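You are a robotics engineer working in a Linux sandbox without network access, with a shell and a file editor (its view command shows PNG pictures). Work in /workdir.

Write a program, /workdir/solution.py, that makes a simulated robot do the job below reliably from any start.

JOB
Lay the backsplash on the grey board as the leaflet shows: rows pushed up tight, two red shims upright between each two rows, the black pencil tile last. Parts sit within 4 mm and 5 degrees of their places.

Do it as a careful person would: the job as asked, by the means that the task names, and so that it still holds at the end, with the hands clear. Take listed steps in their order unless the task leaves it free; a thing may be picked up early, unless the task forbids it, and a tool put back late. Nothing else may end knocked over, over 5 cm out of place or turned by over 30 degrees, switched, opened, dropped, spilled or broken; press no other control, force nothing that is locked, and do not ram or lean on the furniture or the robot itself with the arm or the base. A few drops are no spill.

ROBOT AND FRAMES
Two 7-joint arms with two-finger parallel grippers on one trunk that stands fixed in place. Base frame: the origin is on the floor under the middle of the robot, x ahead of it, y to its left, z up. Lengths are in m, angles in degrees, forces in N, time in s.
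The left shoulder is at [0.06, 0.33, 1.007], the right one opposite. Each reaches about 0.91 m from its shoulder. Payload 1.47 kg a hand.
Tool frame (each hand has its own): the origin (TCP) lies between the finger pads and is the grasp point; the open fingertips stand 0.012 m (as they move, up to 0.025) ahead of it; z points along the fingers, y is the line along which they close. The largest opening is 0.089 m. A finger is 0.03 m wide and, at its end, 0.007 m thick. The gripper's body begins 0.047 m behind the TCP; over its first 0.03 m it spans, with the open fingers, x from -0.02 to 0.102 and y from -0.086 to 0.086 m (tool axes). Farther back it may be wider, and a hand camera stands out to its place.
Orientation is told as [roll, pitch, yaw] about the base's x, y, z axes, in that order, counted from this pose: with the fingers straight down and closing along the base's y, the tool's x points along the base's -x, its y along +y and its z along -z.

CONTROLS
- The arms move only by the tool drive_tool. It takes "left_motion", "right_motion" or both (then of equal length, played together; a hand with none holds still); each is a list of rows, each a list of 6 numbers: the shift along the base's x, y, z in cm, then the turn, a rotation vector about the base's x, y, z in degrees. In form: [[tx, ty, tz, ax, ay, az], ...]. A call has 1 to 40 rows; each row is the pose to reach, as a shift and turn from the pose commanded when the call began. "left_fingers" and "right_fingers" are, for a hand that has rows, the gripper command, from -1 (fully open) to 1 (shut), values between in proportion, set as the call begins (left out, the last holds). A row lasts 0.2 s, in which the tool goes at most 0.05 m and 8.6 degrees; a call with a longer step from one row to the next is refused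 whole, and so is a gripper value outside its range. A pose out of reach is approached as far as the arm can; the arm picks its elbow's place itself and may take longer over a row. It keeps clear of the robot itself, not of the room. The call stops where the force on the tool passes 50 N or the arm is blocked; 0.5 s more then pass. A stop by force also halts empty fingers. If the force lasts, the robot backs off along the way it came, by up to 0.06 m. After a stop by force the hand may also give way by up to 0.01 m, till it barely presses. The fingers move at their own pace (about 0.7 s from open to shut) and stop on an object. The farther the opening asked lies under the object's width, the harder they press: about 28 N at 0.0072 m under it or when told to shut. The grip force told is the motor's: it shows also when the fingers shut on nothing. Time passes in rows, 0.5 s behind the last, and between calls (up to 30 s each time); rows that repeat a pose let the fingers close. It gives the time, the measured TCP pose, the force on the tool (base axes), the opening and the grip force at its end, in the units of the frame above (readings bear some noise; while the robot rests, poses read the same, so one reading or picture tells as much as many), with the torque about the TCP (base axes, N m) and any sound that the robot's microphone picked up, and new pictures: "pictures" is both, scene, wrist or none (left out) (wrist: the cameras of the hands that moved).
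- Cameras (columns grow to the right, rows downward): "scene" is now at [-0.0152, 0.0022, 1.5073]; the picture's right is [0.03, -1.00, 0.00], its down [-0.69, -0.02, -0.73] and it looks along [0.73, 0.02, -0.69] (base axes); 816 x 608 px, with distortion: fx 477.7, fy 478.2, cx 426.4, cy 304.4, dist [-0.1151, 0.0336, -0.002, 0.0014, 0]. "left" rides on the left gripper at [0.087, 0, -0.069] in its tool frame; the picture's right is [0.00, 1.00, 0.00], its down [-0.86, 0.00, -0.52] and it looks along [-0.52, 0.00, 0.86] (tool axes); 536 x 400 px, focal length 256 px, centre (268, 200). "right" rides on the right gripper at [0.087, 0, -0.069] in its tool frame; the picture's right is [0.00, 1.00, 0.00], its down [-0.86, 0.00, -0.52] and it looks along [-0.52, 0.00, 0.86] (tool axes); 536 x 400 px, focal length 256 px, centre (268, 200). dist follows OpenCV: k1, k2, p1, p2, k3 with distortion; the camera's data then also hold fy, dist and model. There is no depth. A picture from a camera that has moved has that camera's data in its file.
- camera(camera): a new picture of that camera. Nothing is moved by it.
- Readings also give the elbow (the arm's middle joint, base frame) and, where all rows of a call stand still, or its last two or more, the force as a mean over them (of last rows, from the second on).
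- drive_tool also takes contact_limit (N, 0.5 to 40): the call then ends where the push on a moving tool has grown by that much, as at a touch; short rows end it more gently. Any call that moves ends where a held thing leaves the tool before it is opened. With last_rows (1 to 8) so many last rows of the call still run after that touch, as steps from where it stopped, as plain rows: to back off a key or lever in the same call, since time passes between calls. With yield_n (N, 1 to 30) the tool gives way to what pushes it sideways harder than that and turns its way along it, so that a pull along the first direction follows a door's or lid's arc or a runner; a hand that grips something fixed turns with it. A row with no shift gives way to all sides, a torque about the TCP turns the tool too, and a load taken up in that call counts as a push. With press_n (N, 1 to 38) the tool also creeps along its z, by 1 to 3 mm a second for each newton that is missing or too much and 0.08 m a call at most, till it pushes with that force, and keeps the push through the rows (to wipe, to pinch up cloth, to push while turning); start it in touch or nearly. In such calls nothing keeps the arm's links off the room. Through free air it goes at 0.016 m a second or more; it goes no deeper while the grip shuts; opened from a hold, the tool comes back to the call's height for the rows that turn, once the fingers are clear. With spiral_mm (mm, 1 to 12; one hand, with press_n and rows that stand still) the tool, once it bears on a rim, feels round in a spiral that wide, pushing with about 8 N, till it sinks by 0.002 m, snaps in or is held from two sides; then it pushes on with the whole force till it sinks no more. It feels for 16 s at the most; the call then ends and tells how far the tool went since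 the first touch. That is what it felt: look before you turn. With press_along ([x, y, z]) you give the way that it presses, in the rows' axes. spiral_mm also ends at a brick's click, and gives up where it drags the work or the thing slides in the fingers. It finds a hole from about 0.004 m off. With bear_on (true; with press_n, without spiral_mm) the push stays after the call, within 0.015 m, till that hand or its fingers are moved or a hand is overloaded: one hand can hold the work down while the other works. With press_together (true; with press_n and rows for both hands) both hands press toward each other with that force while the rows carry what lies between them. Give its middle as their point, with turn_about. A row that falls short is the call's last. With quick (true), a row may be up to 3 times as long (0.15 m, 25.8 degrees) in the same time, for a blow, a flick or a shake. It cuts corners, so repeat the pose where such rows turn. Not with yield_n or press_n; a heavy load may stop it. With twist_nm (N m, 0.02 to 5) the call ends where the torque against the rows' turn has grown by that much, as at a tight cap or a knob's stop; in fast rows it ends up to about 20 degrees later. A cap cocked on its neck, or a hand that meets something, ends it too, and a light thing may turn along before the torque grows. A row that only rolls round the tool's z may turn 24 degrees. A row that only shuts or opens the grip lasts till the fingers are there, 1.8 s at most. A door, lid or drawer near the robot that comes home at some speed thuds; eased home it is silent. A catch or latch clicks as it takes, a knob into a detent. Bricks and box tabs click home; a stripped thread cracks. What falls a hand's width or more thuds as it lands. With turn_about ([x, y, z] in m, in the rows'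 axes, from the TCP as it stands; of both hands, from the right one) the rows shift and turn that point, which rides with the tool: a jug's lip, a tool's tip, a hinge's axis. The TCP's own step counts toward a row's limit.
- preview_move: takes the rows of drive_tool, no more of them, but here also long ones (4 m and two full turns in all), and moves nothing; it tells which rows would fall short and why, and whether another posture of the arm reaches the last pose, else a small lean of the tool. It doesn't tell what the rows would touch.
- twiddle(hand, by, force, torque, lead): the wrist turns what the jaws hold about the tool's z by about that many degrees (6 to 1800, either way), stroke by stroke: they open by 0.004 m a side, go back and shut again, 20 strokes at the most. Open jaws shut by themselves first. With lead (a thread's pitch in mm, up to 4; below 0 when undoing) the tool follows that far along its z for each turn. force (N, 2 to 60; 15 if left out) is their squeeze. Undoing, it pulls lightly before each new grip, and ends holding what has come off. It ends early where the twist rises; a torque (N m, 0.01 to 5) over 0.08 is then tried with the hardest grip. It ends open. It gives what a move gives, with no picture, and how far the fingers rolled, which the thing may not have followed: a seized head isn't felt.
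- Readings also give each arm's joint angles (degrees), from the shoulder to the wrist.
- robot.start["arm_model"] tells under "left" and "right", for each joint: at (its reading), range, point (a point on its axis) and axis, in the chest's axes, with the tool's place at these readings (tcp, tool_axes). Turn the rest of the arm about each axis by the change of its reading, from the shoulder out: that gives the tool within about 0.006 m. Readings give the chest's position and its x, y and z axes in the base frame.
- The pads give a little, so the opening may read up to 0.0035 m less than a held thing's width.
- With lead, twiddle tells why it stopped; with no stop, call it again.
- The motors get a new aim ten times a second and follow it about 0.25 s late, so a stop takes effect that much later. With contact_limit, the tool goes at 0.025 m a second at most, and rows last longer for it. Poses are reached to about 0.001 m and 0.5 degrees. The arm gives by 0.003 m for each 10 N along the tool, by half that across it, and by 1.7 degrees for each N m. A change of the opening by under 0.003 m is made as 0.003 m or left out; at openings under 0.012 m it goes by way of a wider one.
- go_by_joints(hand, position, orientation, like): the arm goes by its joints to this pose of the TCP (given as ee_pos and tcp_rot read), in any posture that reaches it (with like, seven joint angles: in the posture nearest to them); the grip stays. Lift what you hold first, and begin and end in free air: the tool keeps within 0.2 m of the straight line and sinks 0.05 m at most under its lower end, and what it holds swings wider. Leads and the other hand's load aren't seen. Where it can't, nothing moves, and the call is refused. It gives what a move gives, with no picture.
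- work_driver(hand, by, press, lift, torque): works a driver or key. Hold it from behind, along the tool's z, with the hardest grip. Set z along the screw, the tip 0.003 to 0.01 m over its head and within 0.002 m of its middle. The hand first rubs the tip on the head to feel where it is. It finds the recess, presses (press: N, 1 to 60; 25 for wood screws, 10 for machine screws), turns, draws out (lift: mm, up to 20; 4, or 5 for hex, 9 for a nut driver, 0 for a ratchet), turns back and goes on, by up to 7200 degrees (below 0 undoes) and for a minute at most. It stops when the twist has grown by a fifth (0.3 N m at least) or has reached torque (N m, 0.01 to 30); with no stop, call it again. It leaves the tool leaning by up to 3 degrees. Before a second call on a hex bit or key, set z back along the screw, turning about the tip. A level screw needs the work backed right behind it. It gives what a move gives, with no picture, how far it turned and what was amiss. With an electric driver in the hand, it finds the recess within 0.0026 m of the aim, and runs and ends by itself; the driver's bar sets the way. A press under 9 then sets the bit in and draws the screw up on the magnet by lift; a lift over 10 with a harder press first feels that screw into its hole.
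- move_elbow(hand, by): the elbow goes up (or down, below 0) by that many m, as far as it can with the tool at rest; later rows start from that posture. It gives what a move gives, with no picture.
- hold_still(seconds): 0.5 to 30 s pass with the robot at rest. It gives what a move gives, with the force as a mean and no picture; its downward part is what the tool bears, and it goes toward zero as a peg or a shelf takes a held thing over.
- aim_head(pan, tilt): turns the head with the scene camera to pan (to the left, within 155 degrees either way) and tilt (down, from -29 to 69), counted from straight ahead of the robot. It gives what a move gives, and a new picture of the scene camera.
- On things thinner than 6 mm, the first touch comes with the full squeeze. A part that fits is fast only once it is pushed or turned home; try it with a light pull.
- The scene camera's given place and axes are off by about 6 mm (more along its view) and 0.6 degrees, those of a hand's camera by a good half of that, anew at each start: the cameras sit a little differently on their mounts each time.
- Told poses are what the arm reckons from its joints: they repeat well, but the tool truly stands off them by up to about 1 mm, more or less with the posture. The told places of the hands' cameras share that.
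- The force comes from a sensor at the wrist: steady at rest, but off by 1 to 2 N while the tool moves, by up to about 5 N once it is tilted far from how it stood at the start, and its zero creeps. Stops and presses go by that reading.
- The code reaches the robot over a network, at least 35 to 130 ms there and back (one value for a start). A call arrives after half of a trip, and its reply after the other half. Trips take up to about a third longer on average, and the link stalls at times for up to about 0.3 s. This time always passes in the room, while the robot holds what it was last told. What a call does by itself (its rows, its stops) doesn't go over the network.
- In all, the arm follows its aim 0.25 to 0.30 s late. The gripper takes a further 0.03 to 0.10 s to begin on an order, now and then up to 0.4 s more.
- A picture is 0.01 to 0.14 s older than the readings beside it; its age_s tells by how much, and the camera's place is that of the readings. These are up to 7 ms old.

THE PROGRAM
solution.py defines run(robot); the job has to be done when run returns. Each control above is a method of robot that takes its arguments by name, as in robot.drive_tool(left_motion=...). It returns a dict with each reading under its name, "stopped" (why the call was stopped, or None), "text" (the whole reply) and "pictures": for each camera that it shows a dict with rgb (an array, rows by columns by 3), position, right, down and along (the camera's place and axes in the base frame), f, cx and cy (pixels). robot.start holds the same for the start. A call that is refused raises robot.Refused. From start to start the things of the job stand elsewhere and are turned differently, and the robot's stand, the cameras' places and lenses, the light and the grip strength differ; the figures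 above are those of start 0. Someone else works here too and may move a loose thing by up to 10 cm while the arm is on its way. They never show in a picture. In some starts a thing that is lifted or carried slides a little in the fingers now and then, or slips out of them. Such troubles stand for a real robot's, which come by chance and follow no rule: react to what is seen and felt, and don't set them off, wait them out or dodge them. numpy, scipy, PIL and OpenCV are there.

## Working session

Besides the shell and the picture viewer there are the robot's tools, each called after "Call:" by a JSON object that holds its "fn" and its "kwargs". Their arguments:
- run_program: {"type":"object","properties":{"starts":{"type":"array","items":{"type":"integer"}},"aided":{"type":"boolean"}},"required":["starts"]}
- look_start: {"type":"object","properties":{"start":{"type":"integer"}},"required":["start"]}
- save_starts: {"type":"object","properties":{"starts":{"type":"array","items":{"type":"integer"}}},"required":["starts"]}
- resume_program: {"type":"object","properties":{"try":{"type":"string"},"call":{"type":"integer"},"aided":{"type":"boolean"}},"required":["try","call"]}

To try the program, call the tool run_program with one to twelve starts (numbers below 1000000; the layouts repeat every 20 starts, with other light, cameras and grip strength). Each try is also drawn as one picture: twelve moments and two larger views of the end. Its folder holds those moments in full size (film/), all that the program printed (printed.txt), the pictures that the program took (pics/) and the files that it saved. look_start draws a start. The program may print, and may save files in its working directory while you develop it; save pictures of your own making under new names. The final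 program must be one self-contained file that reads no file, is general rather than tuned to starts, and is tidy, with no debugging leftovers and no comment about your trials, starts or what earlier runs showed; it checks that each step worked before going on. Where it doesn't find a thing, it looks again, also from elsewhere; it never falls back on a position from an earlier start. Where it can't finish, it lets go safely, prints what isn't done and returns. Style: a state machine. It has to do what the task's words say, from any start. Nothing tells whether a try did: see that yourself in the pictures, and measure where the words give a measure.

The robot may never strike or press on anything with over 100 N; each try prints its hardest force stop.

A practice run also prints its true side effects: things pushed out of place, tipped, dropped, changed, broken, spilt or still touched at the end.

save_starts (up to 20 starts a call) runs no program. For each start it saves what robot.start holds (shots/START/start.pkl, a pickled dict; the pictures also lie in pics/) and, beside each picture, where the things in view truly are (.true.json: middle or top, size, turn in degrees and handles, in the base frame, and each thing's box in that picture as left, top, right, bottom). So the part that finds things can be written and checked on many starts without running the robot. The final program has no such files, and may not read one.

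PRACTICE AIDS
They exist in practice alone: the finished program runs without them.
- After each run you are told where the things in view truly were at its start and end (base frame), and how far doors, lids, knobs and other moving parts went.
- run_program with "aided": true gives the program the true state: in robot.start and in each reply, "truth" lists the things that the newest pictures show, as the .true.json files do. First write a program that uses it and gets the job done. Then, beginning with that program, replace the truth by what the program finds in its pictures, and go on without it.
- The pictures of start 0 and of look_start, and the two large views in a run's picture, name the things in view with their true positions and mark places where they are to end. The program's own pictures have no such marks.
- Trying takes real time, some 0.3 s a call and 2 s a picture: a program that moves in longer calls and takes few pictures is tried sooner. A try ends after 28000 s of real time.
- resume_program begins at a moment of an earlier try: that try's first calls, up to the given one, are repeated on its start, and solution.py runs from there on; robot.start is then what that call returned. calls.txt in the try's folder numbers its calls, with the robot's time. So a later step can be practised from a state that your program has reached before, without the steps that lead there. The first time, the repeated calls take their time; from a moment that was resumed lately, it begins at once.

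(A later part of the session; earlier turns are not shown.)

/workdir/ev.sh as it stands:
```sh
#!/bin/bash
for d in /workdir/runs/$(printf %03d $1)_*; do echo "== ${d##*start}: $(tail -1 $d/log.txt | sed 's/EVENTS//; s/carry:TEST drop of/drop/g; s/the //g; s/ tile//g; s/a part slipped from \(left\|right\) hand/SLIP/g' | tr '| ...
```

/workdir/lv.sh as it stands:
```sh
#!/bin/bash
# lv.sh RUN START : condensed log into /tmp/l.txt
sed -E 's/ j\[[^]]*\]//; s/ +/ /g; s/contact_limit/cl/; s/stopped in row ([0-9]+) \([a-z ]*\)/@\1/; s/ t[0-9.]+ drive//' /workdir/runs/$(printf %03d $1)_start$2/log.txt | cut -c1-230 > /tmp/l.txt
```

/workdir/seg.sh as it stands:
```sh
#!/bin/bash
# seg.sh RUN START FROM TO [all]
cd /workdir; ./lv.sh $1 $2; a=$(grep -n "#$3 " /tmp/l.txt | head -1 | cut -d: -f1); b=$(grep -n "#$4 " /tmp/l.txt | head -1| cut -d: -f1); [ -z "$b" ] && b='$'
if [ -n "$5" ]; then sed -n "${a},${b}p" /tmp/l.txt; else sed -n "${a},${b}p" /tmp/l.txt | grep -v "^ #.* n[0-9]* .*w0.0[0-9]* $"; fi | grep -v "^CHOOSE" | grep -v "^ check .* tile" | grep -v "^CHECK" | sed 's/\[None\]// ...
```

Call:
{"fn": "run_program", "kwargs": {"starts": [30,31,32,33,34,35,36,37,38,39], "aided": true}}

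```text
start 30: the program ran to its end; ended at 1079 s after 429 calls; force stops 0; side effects: none; picture: runs/025_start30/film.png
truly, at the start (base frame, m): white tile middle [0.437, 0.275, 0.745], turned 12.0 degrees; green tile middle [0.42, -0.245, 0.745], turned 0.0 degrees; blue half tile middle [0.549, -0.244, 0.745], turned 2.0 degrees; green half tile middle [0.549, 0.456, 0.745], turned -12.0 degrees; white tile middle [0.579, 0.363, 0.745], turned 13.0 degrees; white tile middle [0.423, 0.448, 0.745], turned 7.0 degrees; tile shim middle [0.715, 0.412, 0.764], turned -90.0 degrees; tile shim middle [0.715, -0.168, 0.764], turned -90.0 degrees; blue tile middle [0.591, -0.312, 0.745], turned -1.0 degrees; white tile middle [0.449, 0.353, 0.745], turned -3.0 degrees; green half tile middle [0.644, -0.234, 0.745], turned -6.0 degrees; tile shim middle [0.715, 0.35, 0.764], turned -90.0 degrees; tile shim middle [0.715, -0.23, 0.764], turned -90.0 degrees; white half tile middle [0.645, 0.486, 0.745], turned -13.0 degrees; blue tile middle [0.431, -0.36, 0.745], turned 13.0 degrees; white tile middle [0.596, 0.255, 0.745], turned -12.0 degrees
truly, at the end (base frame, m): white tile middle [0.445, 0.142, 0.756], turned -90.0 degrees; green tile middle [0.445, 0.033, 0.756], turned 90.0 degrees; blue half tile middle [0.445, -0.051, 0.756], turned 90.0 degrees; green half tile middle [0.499, 0.17, 0.756], turned -90.0 degrees; white tile middle [0.5, 0.086, 0.756], turned -90.0 degrees; white tile middle [0.555, 0.032, 0.756], turned -90.0 degrees; tile shim middle [0.581, 0.169, 0.771], turned -90.0 degrees; tile shim middle [0.472, -0.05, 0.771], turned -90.0 degrees; blue tile middle [0.553, 0.141, 0.756], turned 90.0 degrees; white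 tile middle [0.499, -0.023, 0.756], turned -90.0 degrees; green half tile middle [0.553, -0.05, 0.756], turned 0.0 degrees; tile shim middle [0.526, 0.17, 0.771], turned -90.0 degrees; tile shim middle [0.526, -0.05, 0.771], turned -90.0 degrees; white half tile middle [0.608, 0.17, 0.756], turned -90.0 degrees; blue tile middle [0.607, 0.087, 0.756], turned 90.0 degrees; white tile middle [0.608, -0.023, 0.756], turned -90.0 degrees
The backsplash is laid.
calls 429 t 1078.5 setbacks 0

start 31: the program ran to its end; ended at 1164 s after 475 calls; force stops 0; side effects: none; picture: runs/025_start31/film.png
truly, at the start (base frame, m): white tile middle [0.445, 0.315, 0.745], turned 3.0 degrees; green tile middle [0.443, -0.15, 0.745], turned -24.0 degrees; blue half tile middle [0.561, -0.214, 0.745], turned 3.0 degrees; green half tile middle [0.556, 0.507, 0.745], turned -8.0 degrees; white tile middle [0.589, 0.399, 0.745], turned 1.0 degrees; white tile middle [0.456, 0.53, 0.745], turned -7.0 degrees; tile shim middle [0.715, -0.118, 0.764], turned -90.0 degrees; blue tile middle [0.591, -0.3, 0.745], turned 0.0 degrees; white tile middle [0.458, 0.419, 0.745], turned 19.0 degrees; green half tile middle [0.574, -0.138, 0.745], turned 30.0 degrees; tile shim middle [0.715, 0.4, 0.764], turned -90.0 degrees; tile shim middle [0.715, -0.18, 0.764], turned -90.0 degrees; white half tile middle [0.646, 0.494, 0.745], turned 20.0 degrees; blue tile middle [0.437, -0.295, 0.745], turned 13.0 degrees; white tile middle [0.608, 0.315, 0.745], turned 20.0 degrees; tile shim middle [0.715, 0.338, 0.764], turned -90.0 degrees
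truly, at the end (base frame, m): white tile middle [0.445, 0.192, 0.756], turned -90.0 degrees; green tile middle [0.445, 0.083, 0.756], turned 90.0 degrees; blue half tile middle [0.445, 0.001, 0.756], turned 90.0 degrees; green half tile middle [0.499, 0.22, 0.756], turned -90.0 degrees; white tile middle [0.499, 0.027, 0.756], turned -90.0 degrees; white tile middle [0.608, 0.027, 0.756], turned -90.0 degrees; tile shim middle [0.581, 0.22, 0.771], turned -90.0 degrees; tile shim middle [0.472, -0.001, 0.771], turned -90.0 degrees; blue tile middle [0.553, 0.193, 0.756], turned 90.0 degrees; white tile middle [0.497, 0.137, 0.756], turned -88.0 degrees; green half tile middle [0.553, 0.001, 0.756], turned 90.0 degrees; tile shim middle [0.526, 0.219, 0.771], turned -90.0 degrees; tile shim middle [0.526, -0.001, 0.771], turned -90.0 degrees; white half tile middle [0.608, 0.219, 0.756], turned -90.0 degrees; blue tile middle [0.607, 0.139, 0.756], turned 90.0 degrees; white tile middle [0.553, 0.083, 0.756], turned -90.0 degrees
The backsplash is laid.
calls 475 t 1164.0 setbacks 5

start 32: the program ran to its end; ended at 1096 s after 461 calls; force stops 0; side effects: none; picture: runs/025_start32/film.png
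truly, at the start (base frame, m): white tile middle [0.442, 0.287, 0.745], turned 1.0 degrees; green tile middle [0.434, -0.22, 0.745], turned -6.0 degrees; blue half tile middle [0.563, -0.232, 0.745], turned -144.0 degrees; green half tile middle [0.563, 0.429, 0.745], turned -30.0 degrees; white tile middle [0.596, 0.353, 0.745], turned -2.0 degrees; white tile middle [0.458, 0.476, 0.745], turned -2.0 degrees; tile shim middle [0.715, 0.412, 0.764], turned -90.0 degrees; tile shim middle [0.715, -0.168, 0.764], turned -90.0 degrees; blue tile middle [0.589, -0.35, 0.745], turned 9.0 degrees; white tile middle [0.455, 0.393, 0.745], turned 8.0 degrees; green half tile middle [0.651, -0.255, 0.745], turned -3.0 degrees; tile shim middle [0.715, 0.35, 0.764], turned -90.0 degrees; tile shim middle [0.715, -0.23, 0.764], turned -90.0 degrees; white half tile middle [0.656, 0.48, 0.745], turned 0.0 degrees; blue tile middle [0.433, -0.324, 0.745], turned -38.0 degrees; white tile middle [0.566, 0.265, 0.745], turned -7.0 degrees
truly, at the end (base frame, m): white tile middle [0.445, 0.14, 0.756], turned -90.0 degrees; green tile middle [0.445, 0.034, 0.756], turned 90.0 degrees; blue half tile middle [0.445, -0.049, 0.756], turned -90.0 degrees; green half tile middle [0.499, 0.17, 0.756], turned -90.0 degrees; white tile middle [0.498, 0.087, 0.756], turned -90.0 degrees; white tile middle [0.608, -0.023, 0.756], turned -90.0 degrees; tile shim middle [0.581, 0.169, 0.771], turned -90.0 degrees; tile shim middle [0.472, -0.051, 0.771], turned -90.0 degrees; blue tile middle [0.553, 0.143, 0.756], turned 90.0 degrees; white tile middle [0.553, 0.03, 0.756], turned -90.0 degrees; green half tile middle [0.553, -0.05, 0.756], turned 90.0 degrees; tile shim middle [0.526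, 0.17, 0.771], turned -90.0 degrees; tile shim middle [0.526, -0.05, 0.771], turned -90.0 degrees; white half tile middle [0.608, 0.17, 0.756], turned -90.0 degrees; blue tile middle [0.606, 0.087, 0.756], turned 90.0 degrees; white tile middle [0.499, -0.023, 0.756], turned -90.0 degrees
The backsplash is laid.
calls 461 t 1095.5 setbacks 2

start 33: the program ran to its end; ended at 1050 s after 418 calls; force stops 0; side effects: none; picture: runs/025_start33/film.png
truly, at the start (base frame, m): white tile middle [0.433, 0.223, 0.745], turned -5.0 degrees; green tile middle [0.42, -0.291, 0.745], turned 1.0 degrees; blue half tile middle [0.525, -0.291, 0.745], turned 0.0 degrees; green half tile middle [0.564, 0.417, 0.745], turned -1.0 degrees; white tile middle [0.588, 0.31, 0.745], turned -2.0 degrees; white tile middle [0.441, 0.426, 0.745], turned 8.0 degrees; tile shim middle [0.715, 0.362, 0.764], turned -90.0 degrees; tile shim middle [0.715, -0.218, 0.764], turned -90.0 degrees; blue tile middle [0.602, -0.374, 0.745], turned 2.0 degrees; white tile middle [0.431, 0.322, 0.745], turned -33.0 degrees; green half tile middle [0.644, -0.297, 0.745], turned -4.0 degrees; tile shim middle [0.715, 0.3, 0.764], turned -90.0 degrees; tile shim middle [0.715, -0.28, 0.764], turned -90.0 degrees; white half tile middle [0.654, 0.419, 0.745], turned 26.0 degrees; blue tile middle [0.475, -0.378, 0.745], turned -27.0 degrees; white tile middle [0.57, 0.215, 0.745], turned -5.0 degrees
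truly, at the end (base frame, m): white tile middle [0.445, 0.09, 0.756], turned -90.0 degrees; green tile middle [0.445, -0.017, 0.756], turned 90.0 degrees; blue half tile middle [0.445, -0.1, 0.756], turned 180.0 degrees; green half tile middle [0.499, 0.12, 0.756], turned -90.0 degrees; white tile middle [0.497, 0.036, 0.756], turned -90.0 degrees; white tile middle [0.608, -0.073, 0.756], turned -90.0 degrees; tile shim middle [0.581, 0.12, 0.771], turned -90.0 degrees; tile shim middle [0.472, -0.101, 0.771], turned -90.0 degrees; blue tile middle [0.553, 0.093, 0.756], turned 90.0 degrees; white tile middle [0.553, -0.019, 0.756], turned -90.0 degrees; green half tile middle [0.553, -0.1, 0.756], turned 90.0 degrees; tile shim middle [0.526, 0.12, 0.771], turned -90.0 degrees; tile shim middle [0.526, -0.101, 0.771], turned -90.0 degrees; white half tile middle [0.608, 0.12, 0.756], turned -90.0 degrees; blue tile middle [0.607, 0.037, 0.756], turned 89.0 degrees; white tile middle [0.499, -0.073, 0.756], turned -90.0 degrees
The backsplash is laid.
calls 418 t 1050.3 setbacks 1

start 34: the program ran to its end; ended at 1009 s after 403 calls; force stops 0; side effects: none; picture: runs/025_start34/film.png
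truly, at the start (base frame, m): white tile middle [0.41, 0.115, 0.745], turned 4.0 degrees; green tile middle [0.38, -0.355, 0.745], turned 36.0 degrees; blue half tile middle [0.494, -0.41, 0.745], turned -6.0 degrees; green half tile middle [0.51, 0.29, 0.745], turned -2.0 degrees; white tile middle [0.533, 0.221, 0.745], turned -2.0 degrees; white tile middle [0.389, 0.311, 0.745], turned 0.0 degrees; tile shim middle [0.665, 0.262, 0.764], turned -90.0 degrees; tile shim middle [0.665, -0.318, 0.764], turned -90.0 degrees; blue tile middle [0.544, -0.497, 0.745], turned 23.0 degrees; white tile middle [0.387, 0.19, 0.745], turned -4.0 degrees; green half tile middle [0.588, -0.349, 0.745], turned 4.0 degrees; tile shim middle [0.665, 0.2, 0.764], turned -90.0 degrees; tile shim middle [0.665, -0.38, 0.764], turned -90.0 degrees; white half tile middle [0.584, 0.338, 0.745], turned -12.0 degrees; blue tile middle [0.393, -0.475, 0.745], turned -25.0 degrees; white tile middle [0.544, 0.112, 0.745], turned -8.0 degrees
truly, at the end (base frame, m): white tile middle [0.395, -0.009, 0.756], turned -90.0 degrees; green tile middle [0.395, -0.117, 0.756], turned 90.0 degrees; blue half tile middle [0.395, -0.199, 0.756], turned 90.0 degrees; green half tile middle [0.449, 0.019, 0.756], turned -90.0 degrees; white tile middle [0.448, -0.064, 0.756], turned -90.0 degrees; white tile middle [0.558, -0.173, 0.756], turned -90.0 degrees; tile shim middle [0.531, 0.02, 0.771], turned -90.0 degrees; tile shim middle [0.422, -0.2, 0.771], turned -90.0 degrees; blue tile middle [0.557, -0.062, 0.756], turned 90.0 degrees; white tile middle [0.449, -0.173, 0.756], turned -90.0 degrees; green half tile middle [0.503, -0.199, 0.756], turned 90.0 degrees; tile shim middle [0.476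, 0.02, 0.771], turned -90.0 degrees; tile shim middle [0.476, -0.2, 0.771], turned -90.0 degrees; white half tile middle [0.558, 0.018, 0.756], turned -90.0 degrees; blue tile middle [0.503, -0.008, 0.756], turned 90.0 degrees; white tile middle [0.503, -0.119, 0.756], turned -90.0 degrees
The backsplash is laid.
calls 403 t 1008.6 setbacks 2

start 35: the program ran to its end; ended at 1098 s after 439 calls; force stops 0; side effects: none; picture: runs/025_start35/film.png
truly, at the start (base frame, m): white tile middle [0.404, 0.22, 0.745], turned -4.0 degrees; green tile middle [0.372, -0.261, 0.745], turned 4.0 degrees; blue half tile middle [0.511, -0.284, 0.745], turned -9.0 degrees; green half tile middle [0.512, 0.433, 0.745], turned -1.0 degrees; white tile middle [0.563, 0.308, 0.745], turned 4.0 degrees; white tile middle [0.396, 0.404, 0.745], turned -7.0 degrees; tile shim middle [0.665, 0.362, 0.764], turned -90.0 degrees; tile shim middle [0.665, -0.218, 0.764], turned -90.0 degrees; blue tile middle [0.535, -0.395, 0.745], turned 22.0 degrees; white tile middle [0.381, 0.318, 0.745], turned -5.0 degrees; green half tile middle [0.597, -0.26, 0.745], turned 6.0 degrees; tile shim middle [0.665, 0.3, 0.764], turned -90.0 degrees; tile shim middle [0.665, -0.28, 0.764], turned -90.0 degrees; white half tile middle [0.583, 0.387, 0.745], turned 2.0 degrees; blue tile middle [0.402, -0.404, 0.745], turned 6.0 degrees; white tile middle [0.551, 0.198, 0.745], turned -1.0 degrees
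truly, at the end (base frame, m): white tile middle [0.395, 0.093, 0.756], turned -90.0 degrees; green tile middle [0.395, -0.019, 0.756], turned 90.0 degrees; blue half tile middle [0.395, -0.101, 0.756], turned 90.0 degrees; green half tile middle [0.449, 0.12, 0.756], turned -90.0 degrees; white tile middle [0.449, -0.073, 0.756], turned -90.0 degrees; white tile middle [0.503, -0.017, 0.756], turned -90.0 degrees; tile shim middle [0.531, 0.12, 0.771], turned -90.0 degrees; tile shim middle [0.422, -0.099, 0.771], turned -90.0 degrees; blue tile middle [0.557, 0.038, 0.756], turned 90.0 degrees; white tile middle [0.45, 0.039, 0.756], turned -90.0 degrees; green half tile middle [0.503, -0.1, 0.756], turned 90.0 degrees; tile shim middle [0.476, 0.12, 0.771], turned -90.0 degrees; tile shim middle [0.476, -0.1, 0.771], turned -90.0 degrees; white half tile middle [0.558, 0.12, 0.756], turned -90.0 degrees; blue tile middle [0.503, 0.092, 0.756], turned 90.0 degrees; white tile middle [0.558, -0.073, 0.756], turned -90.0 degrees
The backsplash is laid.
calls 439 t 1098.2 setbacks 0

start 36: the program ran to its end; ended at 1003 s after 409 calls; force stops 0; side effects: none; picture: runs/025_start36/film.png
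truly, at the start (base frame, m): white tile middle [0.36, 0.321, 0.745], turned 2.0 degrees; green tile middle [0.354, -0.177, 0.745], turned 14.0 degrees; blue half tile middle [0.457, -0.206, 0.745], turned 6.0 degrees; green half tile middle [0.462, 0.528, 0.745], turned -13.0 degrees; white tile middle [0.496, 0.414, 0.745], turned -2.0 degrees; white tile middle [0.349, 0.482, 0.745], turned -2.0 degrees; tile shim middle [0.615, 0.462, 0.764], turned -90.0 degrees; tile shim middle [0.615, -0.118, 0.764], turned -90.0 degrees; blue tile middle [0.499, -0.291, 0.745], turned -19.0 degrees; white tile middle [0.345, 0.397, 0.745], turned 8.0 degrees; green half tile middle [0.526, -0.163, 0.745], turned 0.0 degrees; tile shim middle [0.615, 0.4, 0.764], turned -90.0 degrees; tile shim middle [0.615, -0.18, 0.764], turned -90.0 degrees; white half tile middle [0.556, 0.51, 0.745], turned -2.0 degrees; blue tile middle [0.353, -0.287, 0.745], turned -32.0 degrees; white tile middle [0.493, 0.315, 0.745], turned 10.0 degrees
truly, at the end (base frame, m): white tile middle [0.345, 0.192, 0.756], turned -90.0 degrees; green tile middle [0.345, 0.084, 0.756], turned 90.0 degrees; blue half tile middle [0.345, 0.001, 0.756], turned 90.0 degrees; green half tile middle [0.399, 0.219, 0.756], turned -90.0 degrees; white tile middle [0.453, 0.082, 0.756], turned -90.0 degrees; white tile middle [0.508, 0.027, 0.756], turned -90.0 degrees; tile shim middle [0.481, 0.22, 0.771], turned -90.0 degrees; tile shim middle [0.372, 0.0, 0.771], turned -90.0 degrees; blue tile middle [0.453, 0.192, 0.756], turned 90.0 degrees; white tile middle [0.399, 0.137, 0.756], turned -90.0 degrees; green half tile middle [0.453, 0.001, 0.756], turned 90.0 degrees; tile shim middle [0.426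, 0.219, 0.771], turned -90.0 degrees; tile shim middle [0.426, 0.0, 0.771], turned -90.0 degrees; white half tile middle [0.508, 0.219, 0.756], turned -90.0 degrees; blue tile middle [0.507, 0.138, 0.756], turned 90.0 degrees; white tile middle [0.399, 0.027, 0.756], turned -90.0 degrees
The backsplash is laid.
calls 409 t 1002.8 setbacks 3

start 37: the program ran to its end; ended at 1022 s after 428 calls; force stops 0; side effects: none; picture: runs/025_start37/film.png
truly, at the start (base frame, m): white tile middle [0.349, 0.111, 0.745], turned 2.0 degrees; green tile middle [0.353, -0.365, 0.745], turned -14.0 degrees; blue half tile middle [0.466, -0.399, 0.745], turned 8.0 degrees; green half tile middle [0.461, 0.336, 0.745], turned 5.0 degrees; white tile middle [0.523, 0.216, 0.745], turned 7.0 degrees; white tile middle [0.364, 0.323, 0.745], turned 4.0 degrees; tile shim middle [0.615, 0.262, 0.764], turned -90.0 degrees; tile shim middle [0.615, -0.318, 0.764], turned -90.0 degrees; blue tile middle [0.515, -0.484, 0.745], turned 19.0 degrees; white tile middle [0.336, 0.204, 0.745], turned 10.0 degrees; green half tile middle [0.461, -0.321, 0.745], turned -3.0 degrees; tile shim middle [0.615, 0.2, 0.764], turned -90.0 degrees; tile shim middle [0.615, -0.38, 0.764], turned -90.0 degrees; white half tile middle [0.539, 0.336, 0.745], turned -33.0 degrees; blue tile middle [0.344, -0.47, 0.745], turned 35.0 degrees; white tile middle [0.494, 0.145, 0.745], turned 0.0 degrees
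truly, at the end (base frame, m): white tile middle [0.345, -0.009, 0.756], turned -90.0 degrees; green tile middle [0.346, -0.117, 0.756], turned 90.0 degrees; blue half tile middle [0.345, -0.2, 0.756], turned 90.0 degrees; green half tile middle [0.399, 0.019, 0.756], turned -90.0 degrees; white tile middle [0.453, -0.118, 0.756], turned -90.0 degrees; white tile middle [0.508, -0.173, 0.756], turned -90.0 degrees; tile shim middle [0.481, 0.019, 0.771], turned -90.0 degrees; tile shim middle [0.372, -0.199, 0.771], turned -90.0 degrees; blue tile middle [0.453, -0.008, 0.756], turned 90.0 degrees; white tile middle [0.399, -0.063, 0.756], turned -90.0 degrees; green half tile middle [0.453, -0.2, 0.756], turned 90.0 degrees; tile shim middle [0.426, 0.019, 0.771], turned -90.0 degrees; tile shim middle [0.426, -0.201, 0.771], turned -90.0 degrees; white half tile middle [0.508, 0.018, 0.756], turned -90.0 degrees; blue tile middle [0.507, -0.063, 0.756], turned 90.0 degrees; white tile middle [0.399, -0.173, 0.756], turned -90.0 degrees
The backsplash is laid.
calls 428 t 1021.6 setbacks 0

start 38: the program ran to its end; ended at 983 s after 398 calls; force stops 0; side effects: none; picture: runs/025_start38/film.png
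truly, at the start (base frame, m): white tile middle [0.328, 0.273, 0.745], turned -12.0 degrees; green tile middle [0.356, -0.233, 0.745], turned -20.0 degrees; blue half tile middle [0.461, -0.22, 0.745], turned 2.0 degrees; green half tile middle [0.462, 0.438, 0.745], turned -5.0 degrees; white tile middle [0.499, 0.358, 0.745], turned 15.0 degrees; white tile middle [0.36, 0.457, 0.745], turned 4.0 degrees; tile shim middle [0.615, 0.412, 0.764], turned -90.0 degrees; tile shim middle [0.615, -0.168, 0.764], turned -90.0 degrees; blue tile middle [0.478, -0.355, 0.745], turned 13.0 degrees; white tile middle [0.328, 0.355, 0.745], turned 4.0 degrees; green half tile middle [0.549, -0.221, 0.745], turned 3.0 degrees; tile shim middle [0.615, 0.35, 0.764], turned -90.0 degrees; tile shim middle [0.615, -0.23, 0.764], turned -90.0 degrees; white half tile middle [0.555, 0.48, 0.745], turned 21.0 degrees; blue tile middle [0.342, -0.357, 0.745], turned 19.0 degrees; white tile middle [0.497, 0.246, 0.745], turned 8.0 degrees
truly, at the end (base frame, m): white tile middle [0.345, 0.142, 0.756], turned -90.0 degrees; green tile middle [0.345, 0.033, 0.756], turned 90.0 degrees; blue half tile middle [0.345, -0.05, 0.756], turned 90.0 degrees; green half tile middle [0.399, 0.17, 0.756], turned -90.0 degrees; white tile middle [0.399, 0.088, 0.756], turned -90.0 degrees; white tile middle [0.454, 0.033, 0.756], turned -90.0 degrees; tile shim middle [0.481, 0.17, 0.771], turned -90.0 degrees; tile shim middle [0.372, -0.049, 0.771], turned -90.0 degrees; blue tile middle [0.453, 0.143, 0.756], turned 90.0 degrees; white tile middle [0.399, -0.023, 0.756], turned -90.0 degrees; green half tile middle [0.453, -0.05, 0.756], turned 90.0 degrees; tile shim middle [0.426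, 0.171, 0.771], turned -90.0 degrees; tile shim middle [0.426, -0.05, 0.771], turned -90.0 degrees; white half tile middle [0.508, 0.169, 0.756], turned -90.0 degrees; blue tile middle [0.507, 0.088, 0.756], turned 90.0 degrees; white tile middle [0.508, -0.023, 0.756], turned -90.0 degrees
The backsplash is laid.
calls 398 t 982.8 setbacks 0

start 39: the program ran to its end; ended at 1060 s after 414 calls; force stops 0; side effects: none; picture: runs/025_start39/film.png
truly, at the start (base frame, m): white tile middle [0.471, 0.163, 0.745], turned 1.0 degrees; green tile middle [0.507, -0.302, 0.745], turned -10.0 degrees; blue half tile middle [0.616, -0.311, 0.745], turned 6.0 degrees; green half tile middle [0.619, 0.369, 0.745], turned 2.0 degrees; white tile middle [0.625, 0.252, 0.745], turned -4.0 degrees; white tile middle [0.5, 0.375, 0.745], turned 16.0 degrees; tile shim middle [0.765, 0.312, 0.764], turned -90.0 degrees; tile shim middle [0.765, -0.268, 0.764], turned -90.0 degrees; blue tile middle [0.661, -0.423, 0.745], turned 12.0 degrees; white tile middle [0.482, 0.273, 0.745], turned 13.0 degrees; green half tile middle [0.696, -0.324, 0.745], turned 21.0 degrees; tile shim middle [0.765, 0.25, 0.764], turned -90.0 degrees; tile shim middle [0.765, -0.33, 0.764], turned -90.0 degrees; white half tile middle [0.685, 0.381, 0.745], turned 0.0 degrees; blue tile middle [0.513, -0.455, 0.745], turned 11.0 degrees; white tile middle [0.613, 0.143, 0.745], turned -4.0 degrees
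truly, at the end (base frame, m): white tile middle [0.495, 0.041, 0.756], turned -90.0 degrees; green tile middle [0.495, -0.067, 0.756], turned 90.0 degrees; blue half tile middle [0.495, -0.15, 0.756], turned 90.0 degrees; green half tile middle [0.549, 0.069, 0.756], turned -90.0 degrees; white tile middle [0.549, -0.123, 0.756], turned -90.0 degrees; white tile middle [0.603, -0.068, 0.756], turned -90.0 degrees; tile shim middle [0.522, 0.069, 0.771], turned -90.0 degrees; tile shim middle [0.522, -0.151, 0.771], turned -90.0 degrees; blue tile middle [0.603, 0.043, 0.756], turned 90.0 degrees; white tile middle [0.548, -0.014, 0.756], turned -90.0 degrees; green half tile middle [0.603, -0.149, 0.756], turned 90.0 degrees; tile shim middle [0.576, 0.07, 0.771], turned -90.0 degrees; tile shim middle [0.576, -0.151, 0.771], turned -90.0 degrees; white half tile middle [0.658, 0.07, 0.756], turned -90.0 degrees; blue tile middle [0.657, -0.011, 0.756], turned 90.0 degrees; white tile middle [0.658, -0.123, 0.756], turned -90.0 degrees
The backsplash is laid.
calls 414 t 1060.3 setbacks 2
```

```bash
cd /workdir; ./ev.sh 25; python3 t_fin.py 25
```

```text
== 30:  80:SHIFT|118:SHIFT|190:CENTRE|200:SHIFT|246:SHIFT|(moreSHIFT )| 424:SHIFT|
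== 31:  49:SHIFT|98:SHIFT|117:carry:SLIP|132:SHIFT|192:carry:SLIP|207:SHIFT|216:carry:right arm fell short of its aim|223:PARK|(moreSHIFT )| 423:free:SLIP|434:park:SLIP|450:PARK|
== 32:  49:SHIFT|86:carry:SLIP|112:SHIFT|130:carry:SLIP|156:SHIFT|253:SHIFT|(moreSHIFT )| 429:SHIFT|
== 33:  30:inspect:blue half of row 1 at -110 mm is not where it was p|46:PARK|386:SHIFT|
== 34:  23:grip:fingers missed blue half|365:free:SLIP|378:SHIFT|
== 35:  81:SHIFT|120:SHIFT|138:SHIFT|144:SHIFT|(moreSHIFT )| 330:FREE|349:SHIFT|
== 36:  93:carry:SLIP|273:grip:fingers missed white half|312:carry:SLIP|
== 37:  105:SHIFT|177:SHIFT|282:SHIFT|322:SHIFT|(moreSHIFT )| 405:FREE|
== 38:  104:SHIFT|279:FREE|298:SHIFT|393:CENTRE|
== 39:  23:carry:SLIP|104:carry:SLIP|121:PARK|313:FREE|
025_start30 board err [ 1.1 -0.3 -0.2] yaw -0.15 n 16 u -1.2 1.2 v -1.5 0.5 yaw 0.0 tilt 0.0
025_start31 board err [-0.3 -0.2 -0.3] yaw 0.00 n 16 u -2.4 0.0 v -1.0 1.5 yaw 2.0 tilt 0.0
025_start32 board err [-1.3 -1.  -0.3] yaw 0.01 n 16 u -2.2 0.0 v -2.5 1.5 yaw 0.0 tilt 0.0
025_start33 board err [-0.5  0.5 -0.3] yaw 0.28 n 16 u -2.4 0.0 v -2.5 0.5 yaw 1.0 tilt 0.0
025_start34 board err [-0.5 -0.3 -0.2] yaw -0.15 n 16 u -1.4 0.0 v -2.0 1.0 yaw 0.0 tilt 0.0
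025_start35 board err [ 1.3 -0.3  0.5] yaw 0.03 n 16 u -1.2 0.6 v -1.5 1.5 yaw 0.0 tilt 0.0
025_start36 board err [ 0.4 -0.2 -0. ] yaw -0.10 n 16 u -1.2 0.0 v -1.0 1.5 yaw 0.0 tilt 0.0
025_start37 board err [-0.3 -0.5 -0.3] yaw -0.22 n 16 u -1.2 1.0 v -2.0 1.0 yaw 0.0 tilt 0.0
025_start38 board err [ 0.7 -0.   0.4] yaw -0.01 n 16 u -1.2 0.2 v -1.0 1.0 yaw 0.0 tilt 0.0
025_start39 board err [-0.1  0.2 -0.1] yaw 0.24 n 16 u -1.4 0.0 v -1.5 1.5 yaw 0.0 tilt 0.0
v -0.110 tile 20 mean 0.3 sd 0.6 min -1.0 max 1.0
v -0.110 shim 20 mean -0.2 sd 0.7 min -1.0 max 1.0
v -0.083 tile 20 mean -0.5 sd 0.0 min -0.5 max -0.5
v -0.028 tile 20 mean -0.1 sd 1.0 min -2.5 max 1.5
v +0.028 tile 20 mean -0.2 sd 1.0 min -1.5 max 1.5
v +0.083 tile 20 mean -0.6 sd 0.9 min -2.5 max 0.5
v +0.110 tile 20 mean -0.5 sd 0.7 min -2.0 max 0.0
v +0.110 shim 20 mean -0.3 sd 0.6 min -1.0 max 1.0
0 end 20 u mean -0.00 sd 0.00 min -0.0 max 0.0 dist max 2.5
0 mid 10 u mean 0.10 sd 0.30 min -0.0 max 1.0 dist max 1.5
1 end 20 u mean -0.40 sd 0.00 min -0.4 max -0.4 dist max 1.1
1 mid 10 u mean -0.90 sd 1.02 min -2.4 max 0.6 dist max 2.8
1 shim 11 u mean -0.20 sd 0.00 min -0.2 max -0.2 dist max 1.0
2 end 20 u mean -0.80 sd 0.00 min -0.8 max -0.8 dist max 1.7
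2 mid 10 u mean -0.50 sd 0.64 min -0.8 max 1.2 dist max 2.6
2 shim 20 u mean -0.60 sd 0.00 min -0.6 max -0.6 dist max 1.2
3 end 20 u mean -0.20 sd 0.00 min -0.2 max -0.2 dist max 2.0
3 mid 10 u mean -1.30 sd 0.30 min -2.2 max -1.2 dist max 2.3
3 shim 9 u mean 0.00 sd 0.00 min 0.0 max 0.0 dist max 1.0
[1.9 1.9 2.  2.  2.1 2.1 2.3 2.5 2.5 2.5 2.6 2.8]
```

View /workdir/runs/025_start31/film.png

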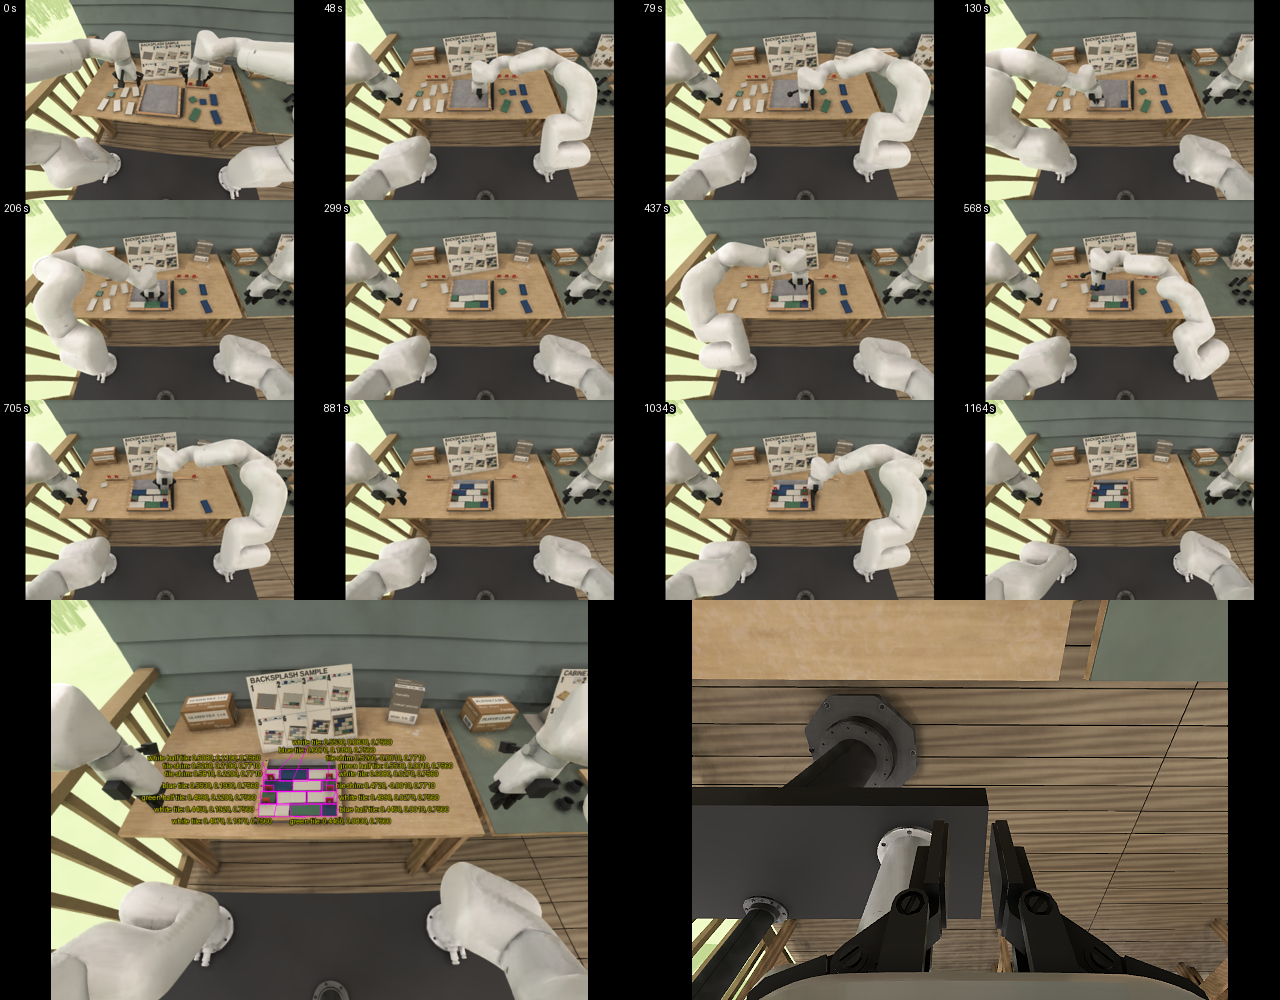

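```bash
cd /workdir && ./seg.sh 25 31 212 224 all | cut -c1-170; echo; ./seg.sh 25 31 418 452 all | cut -c1-170
```

```text
 #212 r n15 [ 170.7 -408.9 79.3] rot[ -0.5 9.8 178.6] F[ 0.6 -0.1 -0.6] w0.0796 PIC 
 TRUE blue tile [ 171.3 -409.8 -5.7] -2.0 tilt 0
 seen blue tile  [ 170.6 -409.6 -6. ] rpy [ 0. 0. -1.6] m1.00 ('right', array([-1.6, 10. , 0. ]), 0.018)
GRIP [blue tile of row 3 at +82 mm]
 #213 r n5 [ 170.7 -408.9 28.2] rot[ -0.5 9.8 178.6] F[ 0.4 0.2 -0.6] w0.0608 
 #214 r n6 [ 170.6 -409.6 17.3] rot[ -0.5 9.8 178.6] F[ 0.5 0.1 -0.6] w0.0608 cl=4.0 
 #215 r n4 [ 170.5 -409.7 17.1] rot[ -0.5 9.8 178.6] F[ 0.8 0. -0.6] w0.0500 
CARRY [blue tile of row 3 at +82 mm]
 #216 r n22 [145.2 3.7 79.9] rot[ 0.1 9.8 -104.6] F[ 0.2 0.1 -1.5] w0.0500 
 SETBACK the right arm fell short of its aim
RECOVER [blue tile of row 3 at +82 mm]
 #217 r n26 [-119.5 -530.6 269.6] rot[ -0.5 0.2 -179.9] F[ 0.4 0.3 -1.3] w0.0500 
 #218 t539.5 go_by r n0 [-119.8 -529.3 268.8] rot[ -0.2 -0.1 179.9] F[ 0. 0.2 -1.8] w0.0500 
PARK [blue tile of row 3 at +82 mm]
 #219 r n14 [ 45.3 -295.1 309.4] rot[ -0.2 9.8 179.9] F[ 0.5 0. -1.8] w0.0500 
 #220 r n11 [ 44.8 -294.8 41.9] rot[ -0.2 9.9 180. ] F[ 0.6 0.3 -1.7] w0.0500 
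 #221 r n27 [ 45.2 -295.1 20.2] rot[ -0.2 9.9 179.9] F[ 0.2 0. -1. ] w0.0500 cl=3.0 @17: TOUCH
 #222 r n4 [ 45.2 -295.1 20.2] rot[ -0.2 9.9 179.9] F[ 0.5 0.1 -0.9] w0.0544 
 #223 r n3 [ 44.3 -295.1 59.7] rot[ -0.2 9.9 179.9] F[ 0.2 0.1 -0.4] w0.0544 
APPROACH [blue tile of row 3 at +82 mm]
 #224 r n3 [ 44.6 -294.9 80.6] rot[ -0.2 9.9 179.9] F[ 0.4 0.3 -0.8] w0.0544 

 #418 r n18 [ 125.2 -170.5 81.3] rot[ -0.3 19.5 177.2] F[-0.1 0.2 -1.5] w0.0461 PIC 
 seen pencil tile  [ 125.5 -171.1 -3. ] rpy [ 0. 0. -2.7] m0.89 ('right', array([-2.7, 20. , 0. ]), np.float64(0.002))
FREE [pencil tile of row 5 at +0 mm]
 #419 r n5 [ 125.9 -170.5 79.8] rot[ -0.3 -0.5 177.3] F[ 0.5 0. -1.6] w0.0040 
 #420 r n3 [ 125.2 -171.3 45.5] rot[ -0.2 -0.4 177.3] F[ 0.2 0.4 -1.7] w0.0040 
 #421 r n16 [ 125.7 -170.7 29.8] rot[ -0.2 -0.4 177.3] F[ 0.1 0.4 -1.7] w0.0040 cl=3.0 @14: TOUCH
 #422 r n13 [ 119.6 -181.5 29. ] rot[ -0.7 0. 177.5] F[1.8 3.3 4.7] w0.0000 press_n=5 
 #423 r n3 [ 116.7 -184. 39. ] rot[ -0.4 -0.2 177.5] F[ 0.3 0.2 -1.2] w0.0040 @3: the held thing left the tool
 SETBACK a part slipped from the right hand
RECOVER [pencil tile of row 5 at +0 mm]
 #424 r n4 [ 116.6 -184.2 99.3] rot[ -0.4 -0.2 177.4] F[ 0.2 0.2 -1.2] w0.0040 
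SEEK [pencil tile of row 5 at +0 mm]
 #425 r n18 [-119.3 -529.9 269.4] rot[ -0.5 -0.3 -179.7] F[ 0.3 0.5 -1.6] w0.0040 
 #426 camera
 #427 r n17 [ 97.3 -177.9 160. ] rot[ -0.3 27.8 -179.9] F[ 0.5 0.2 -1.5] w0.0889 PIC 
 #428 r n6 [ 16.7 -92.4 159.8] rot[ -0.3 27.8 -179.9] F[ 0.3 0.2 -1.3] w0.0889 PIC 
 TRUE blue half tile [ 25.3 -108.8 5.3] 90.0 tilt 0
 #429 r n8 [ 16.4 -263.1 160. ] rot[ -0.3 27.8 -179.9] F[ 0.4 0.6 -1.4] w0.0889 PIC 
 examined [ 112. -178. 5.] -> ('pencil tile  [ 116.1 -180. -0.5] rpy [ 2. -0.4 -2.5] m1.00', (0.269, 0.016, 0.016)) | TRUE 
APPROACH 
 #430 r n7 [ 116.3 -180.4 77.7] rot[ -2.5 0.1 177.6] F[ 0.5 0.3 -1.3] w0.0464 PIC 
 seen pencil tile  [ 117.9 -180.1 -0.4] rpy [ 2. -0.4 -2.6] m1.00 ('right', array([-2.6, 0.4, -2. ]), np.float64(0.011))
GRIP 
 #431 r n5 [ 117.5 -180.8 38.3] rot[ -2.5 0.2 177.6] F[ 0.3 0.2 -1.5] w0.0205 
 #432 r n9 [ 117.9 -180.8 21.2] rot[ -2.5 0.2 177.6] F[ 0.6 0.4 -1.3] w0.0205 cl=4.0 
 #433 r n4 [ 117.9 -180.8 21.2] rot[ -2.5 0.2 177.6] F[ 0.9 0.3 -1.4] w0.0158 
PARK 
 #434 r n13 [ 129.2 -338.8 81.9] rot[ -1.3 -0.3 179.2] F[ 0.6 0.6 -1.2] w0.0000 @9: the held thing left the tool
 SETBACK a part slipped from the right hand
RECOVER 
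 #435 r n4 [ 129. -338.6 81.4] rot[ -1.2 -0.3 179. ] F[ 0.4 0.3 -1.6] w0.0040 
 #436 r n3 [ 129.5 -338.3 100.2] rot[ -1.2 -0.3 179. ] F[ 0.6 0.3 -1.9] w0.0040 
SEEK 
 #437 r n14 [-119.5 -529.9 269.1] rot[ -0.4 -0.2 -179.8] F[ 0.5 0.4 -1.8] w0.0040 
 #438 camera
 #439 r n15 [ 104.9 -244.3 160.4] rot[ -0.7 27.6 180. ] F[ 0.4 0. -1.5] w0.0886 PIC 
 #440 r n6 [ 25. -159.4 159.8] rot[ -0.7 27.6 180. ] F[ 0.6 0.3 -1.6] w0.0886 PIC 
 #441 r n8 [ 24.7 -329.1 159.7] rot[ -0.7 27.6 180. ] F[ 0.6 0.2 -1.6] w0.0886 PIC 
 examined [ 120. -244. 5.] -> ('pencil tile  [ 124.4 -244. -0.3] rpy [15.4 -0.4 -1.3] m1.00', (0.269, 0.016, 0.016)) | TRUE 
APPROACH 
 #442 r n8 [ 124.5 -249.8 77.6] rot[-15.9 0. 178.8] F[ 0.1 0.5 -1.9] w0.0457 PIC 
 seen pencil tile  [ 126.2 -244.3 -0.3] rpy [15.4 -0.3 -1.6] m1.00 ('right', array([ -1.6, 0.3, -15.4]), 0.018)
GRIP 
 #443 r n5 [ 125.5 -254.4 35.9] rot[-15.9 0. 178.8] F[ 0.2 0.1 -1.4] w0.0266 
 #444 r n8 [ 125.9 -249.7 20.2] rot[-15.9 0. 178.8] F[ 0.4 0.3 -1.5] w0.0266 cl=4.0 
 #445 r n4 [ 126.1 -249.8 20.7] rot[-15.9 0. 178.5] F[-0.2 0.2 0.3] w0.0176 
PARK 
 #446 r n11 [ 135.4 -430.3 82.2] rot[ -0.3 -0.6 -180. ] F[ 0.5 0.3 -2.7] w0.0173 
 #447 r n3 [ 135.4 -429.2 43.4] rot[ -0.3 -0.6 -180. ] F[ 0.5 0. -2.9] w0.0173 
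 #448 r n27 [ 135.8 -430.2 23.1] rot[ -0.3 -0.5 -180. ] F[ 0.5 0.1 -1.5] w0.0169 cl=3.0 @16: TOUCH
 #449 r n4 [ 135.8 -430.2 23.1] rot[ -0.3 -0.5 180. ] F[ 0.5 0. -1.4] w0.0212 
 #450 r n3 [ 134.9 -429.7 63.5] rot[ -0.3 -0.5 -180. ] F[ 0.7 0.1 -1.5] w0.0212 
 #451 r n17 [149.9 -0.1 130. ] rot[ -0.2 -0.4 180. ] F[ 0.5 0.3 -1.2] w0.0000 PIC 
 TRUE white tile [133.3 -26.8 5.3] -90.0 tilt 0
 #452 r n6 [ 10. -0.1 130.2] rot[ -0.5 14.8 -180. ] F[ 0.5 0.2 -1.4] w0.0000 PIC 
```

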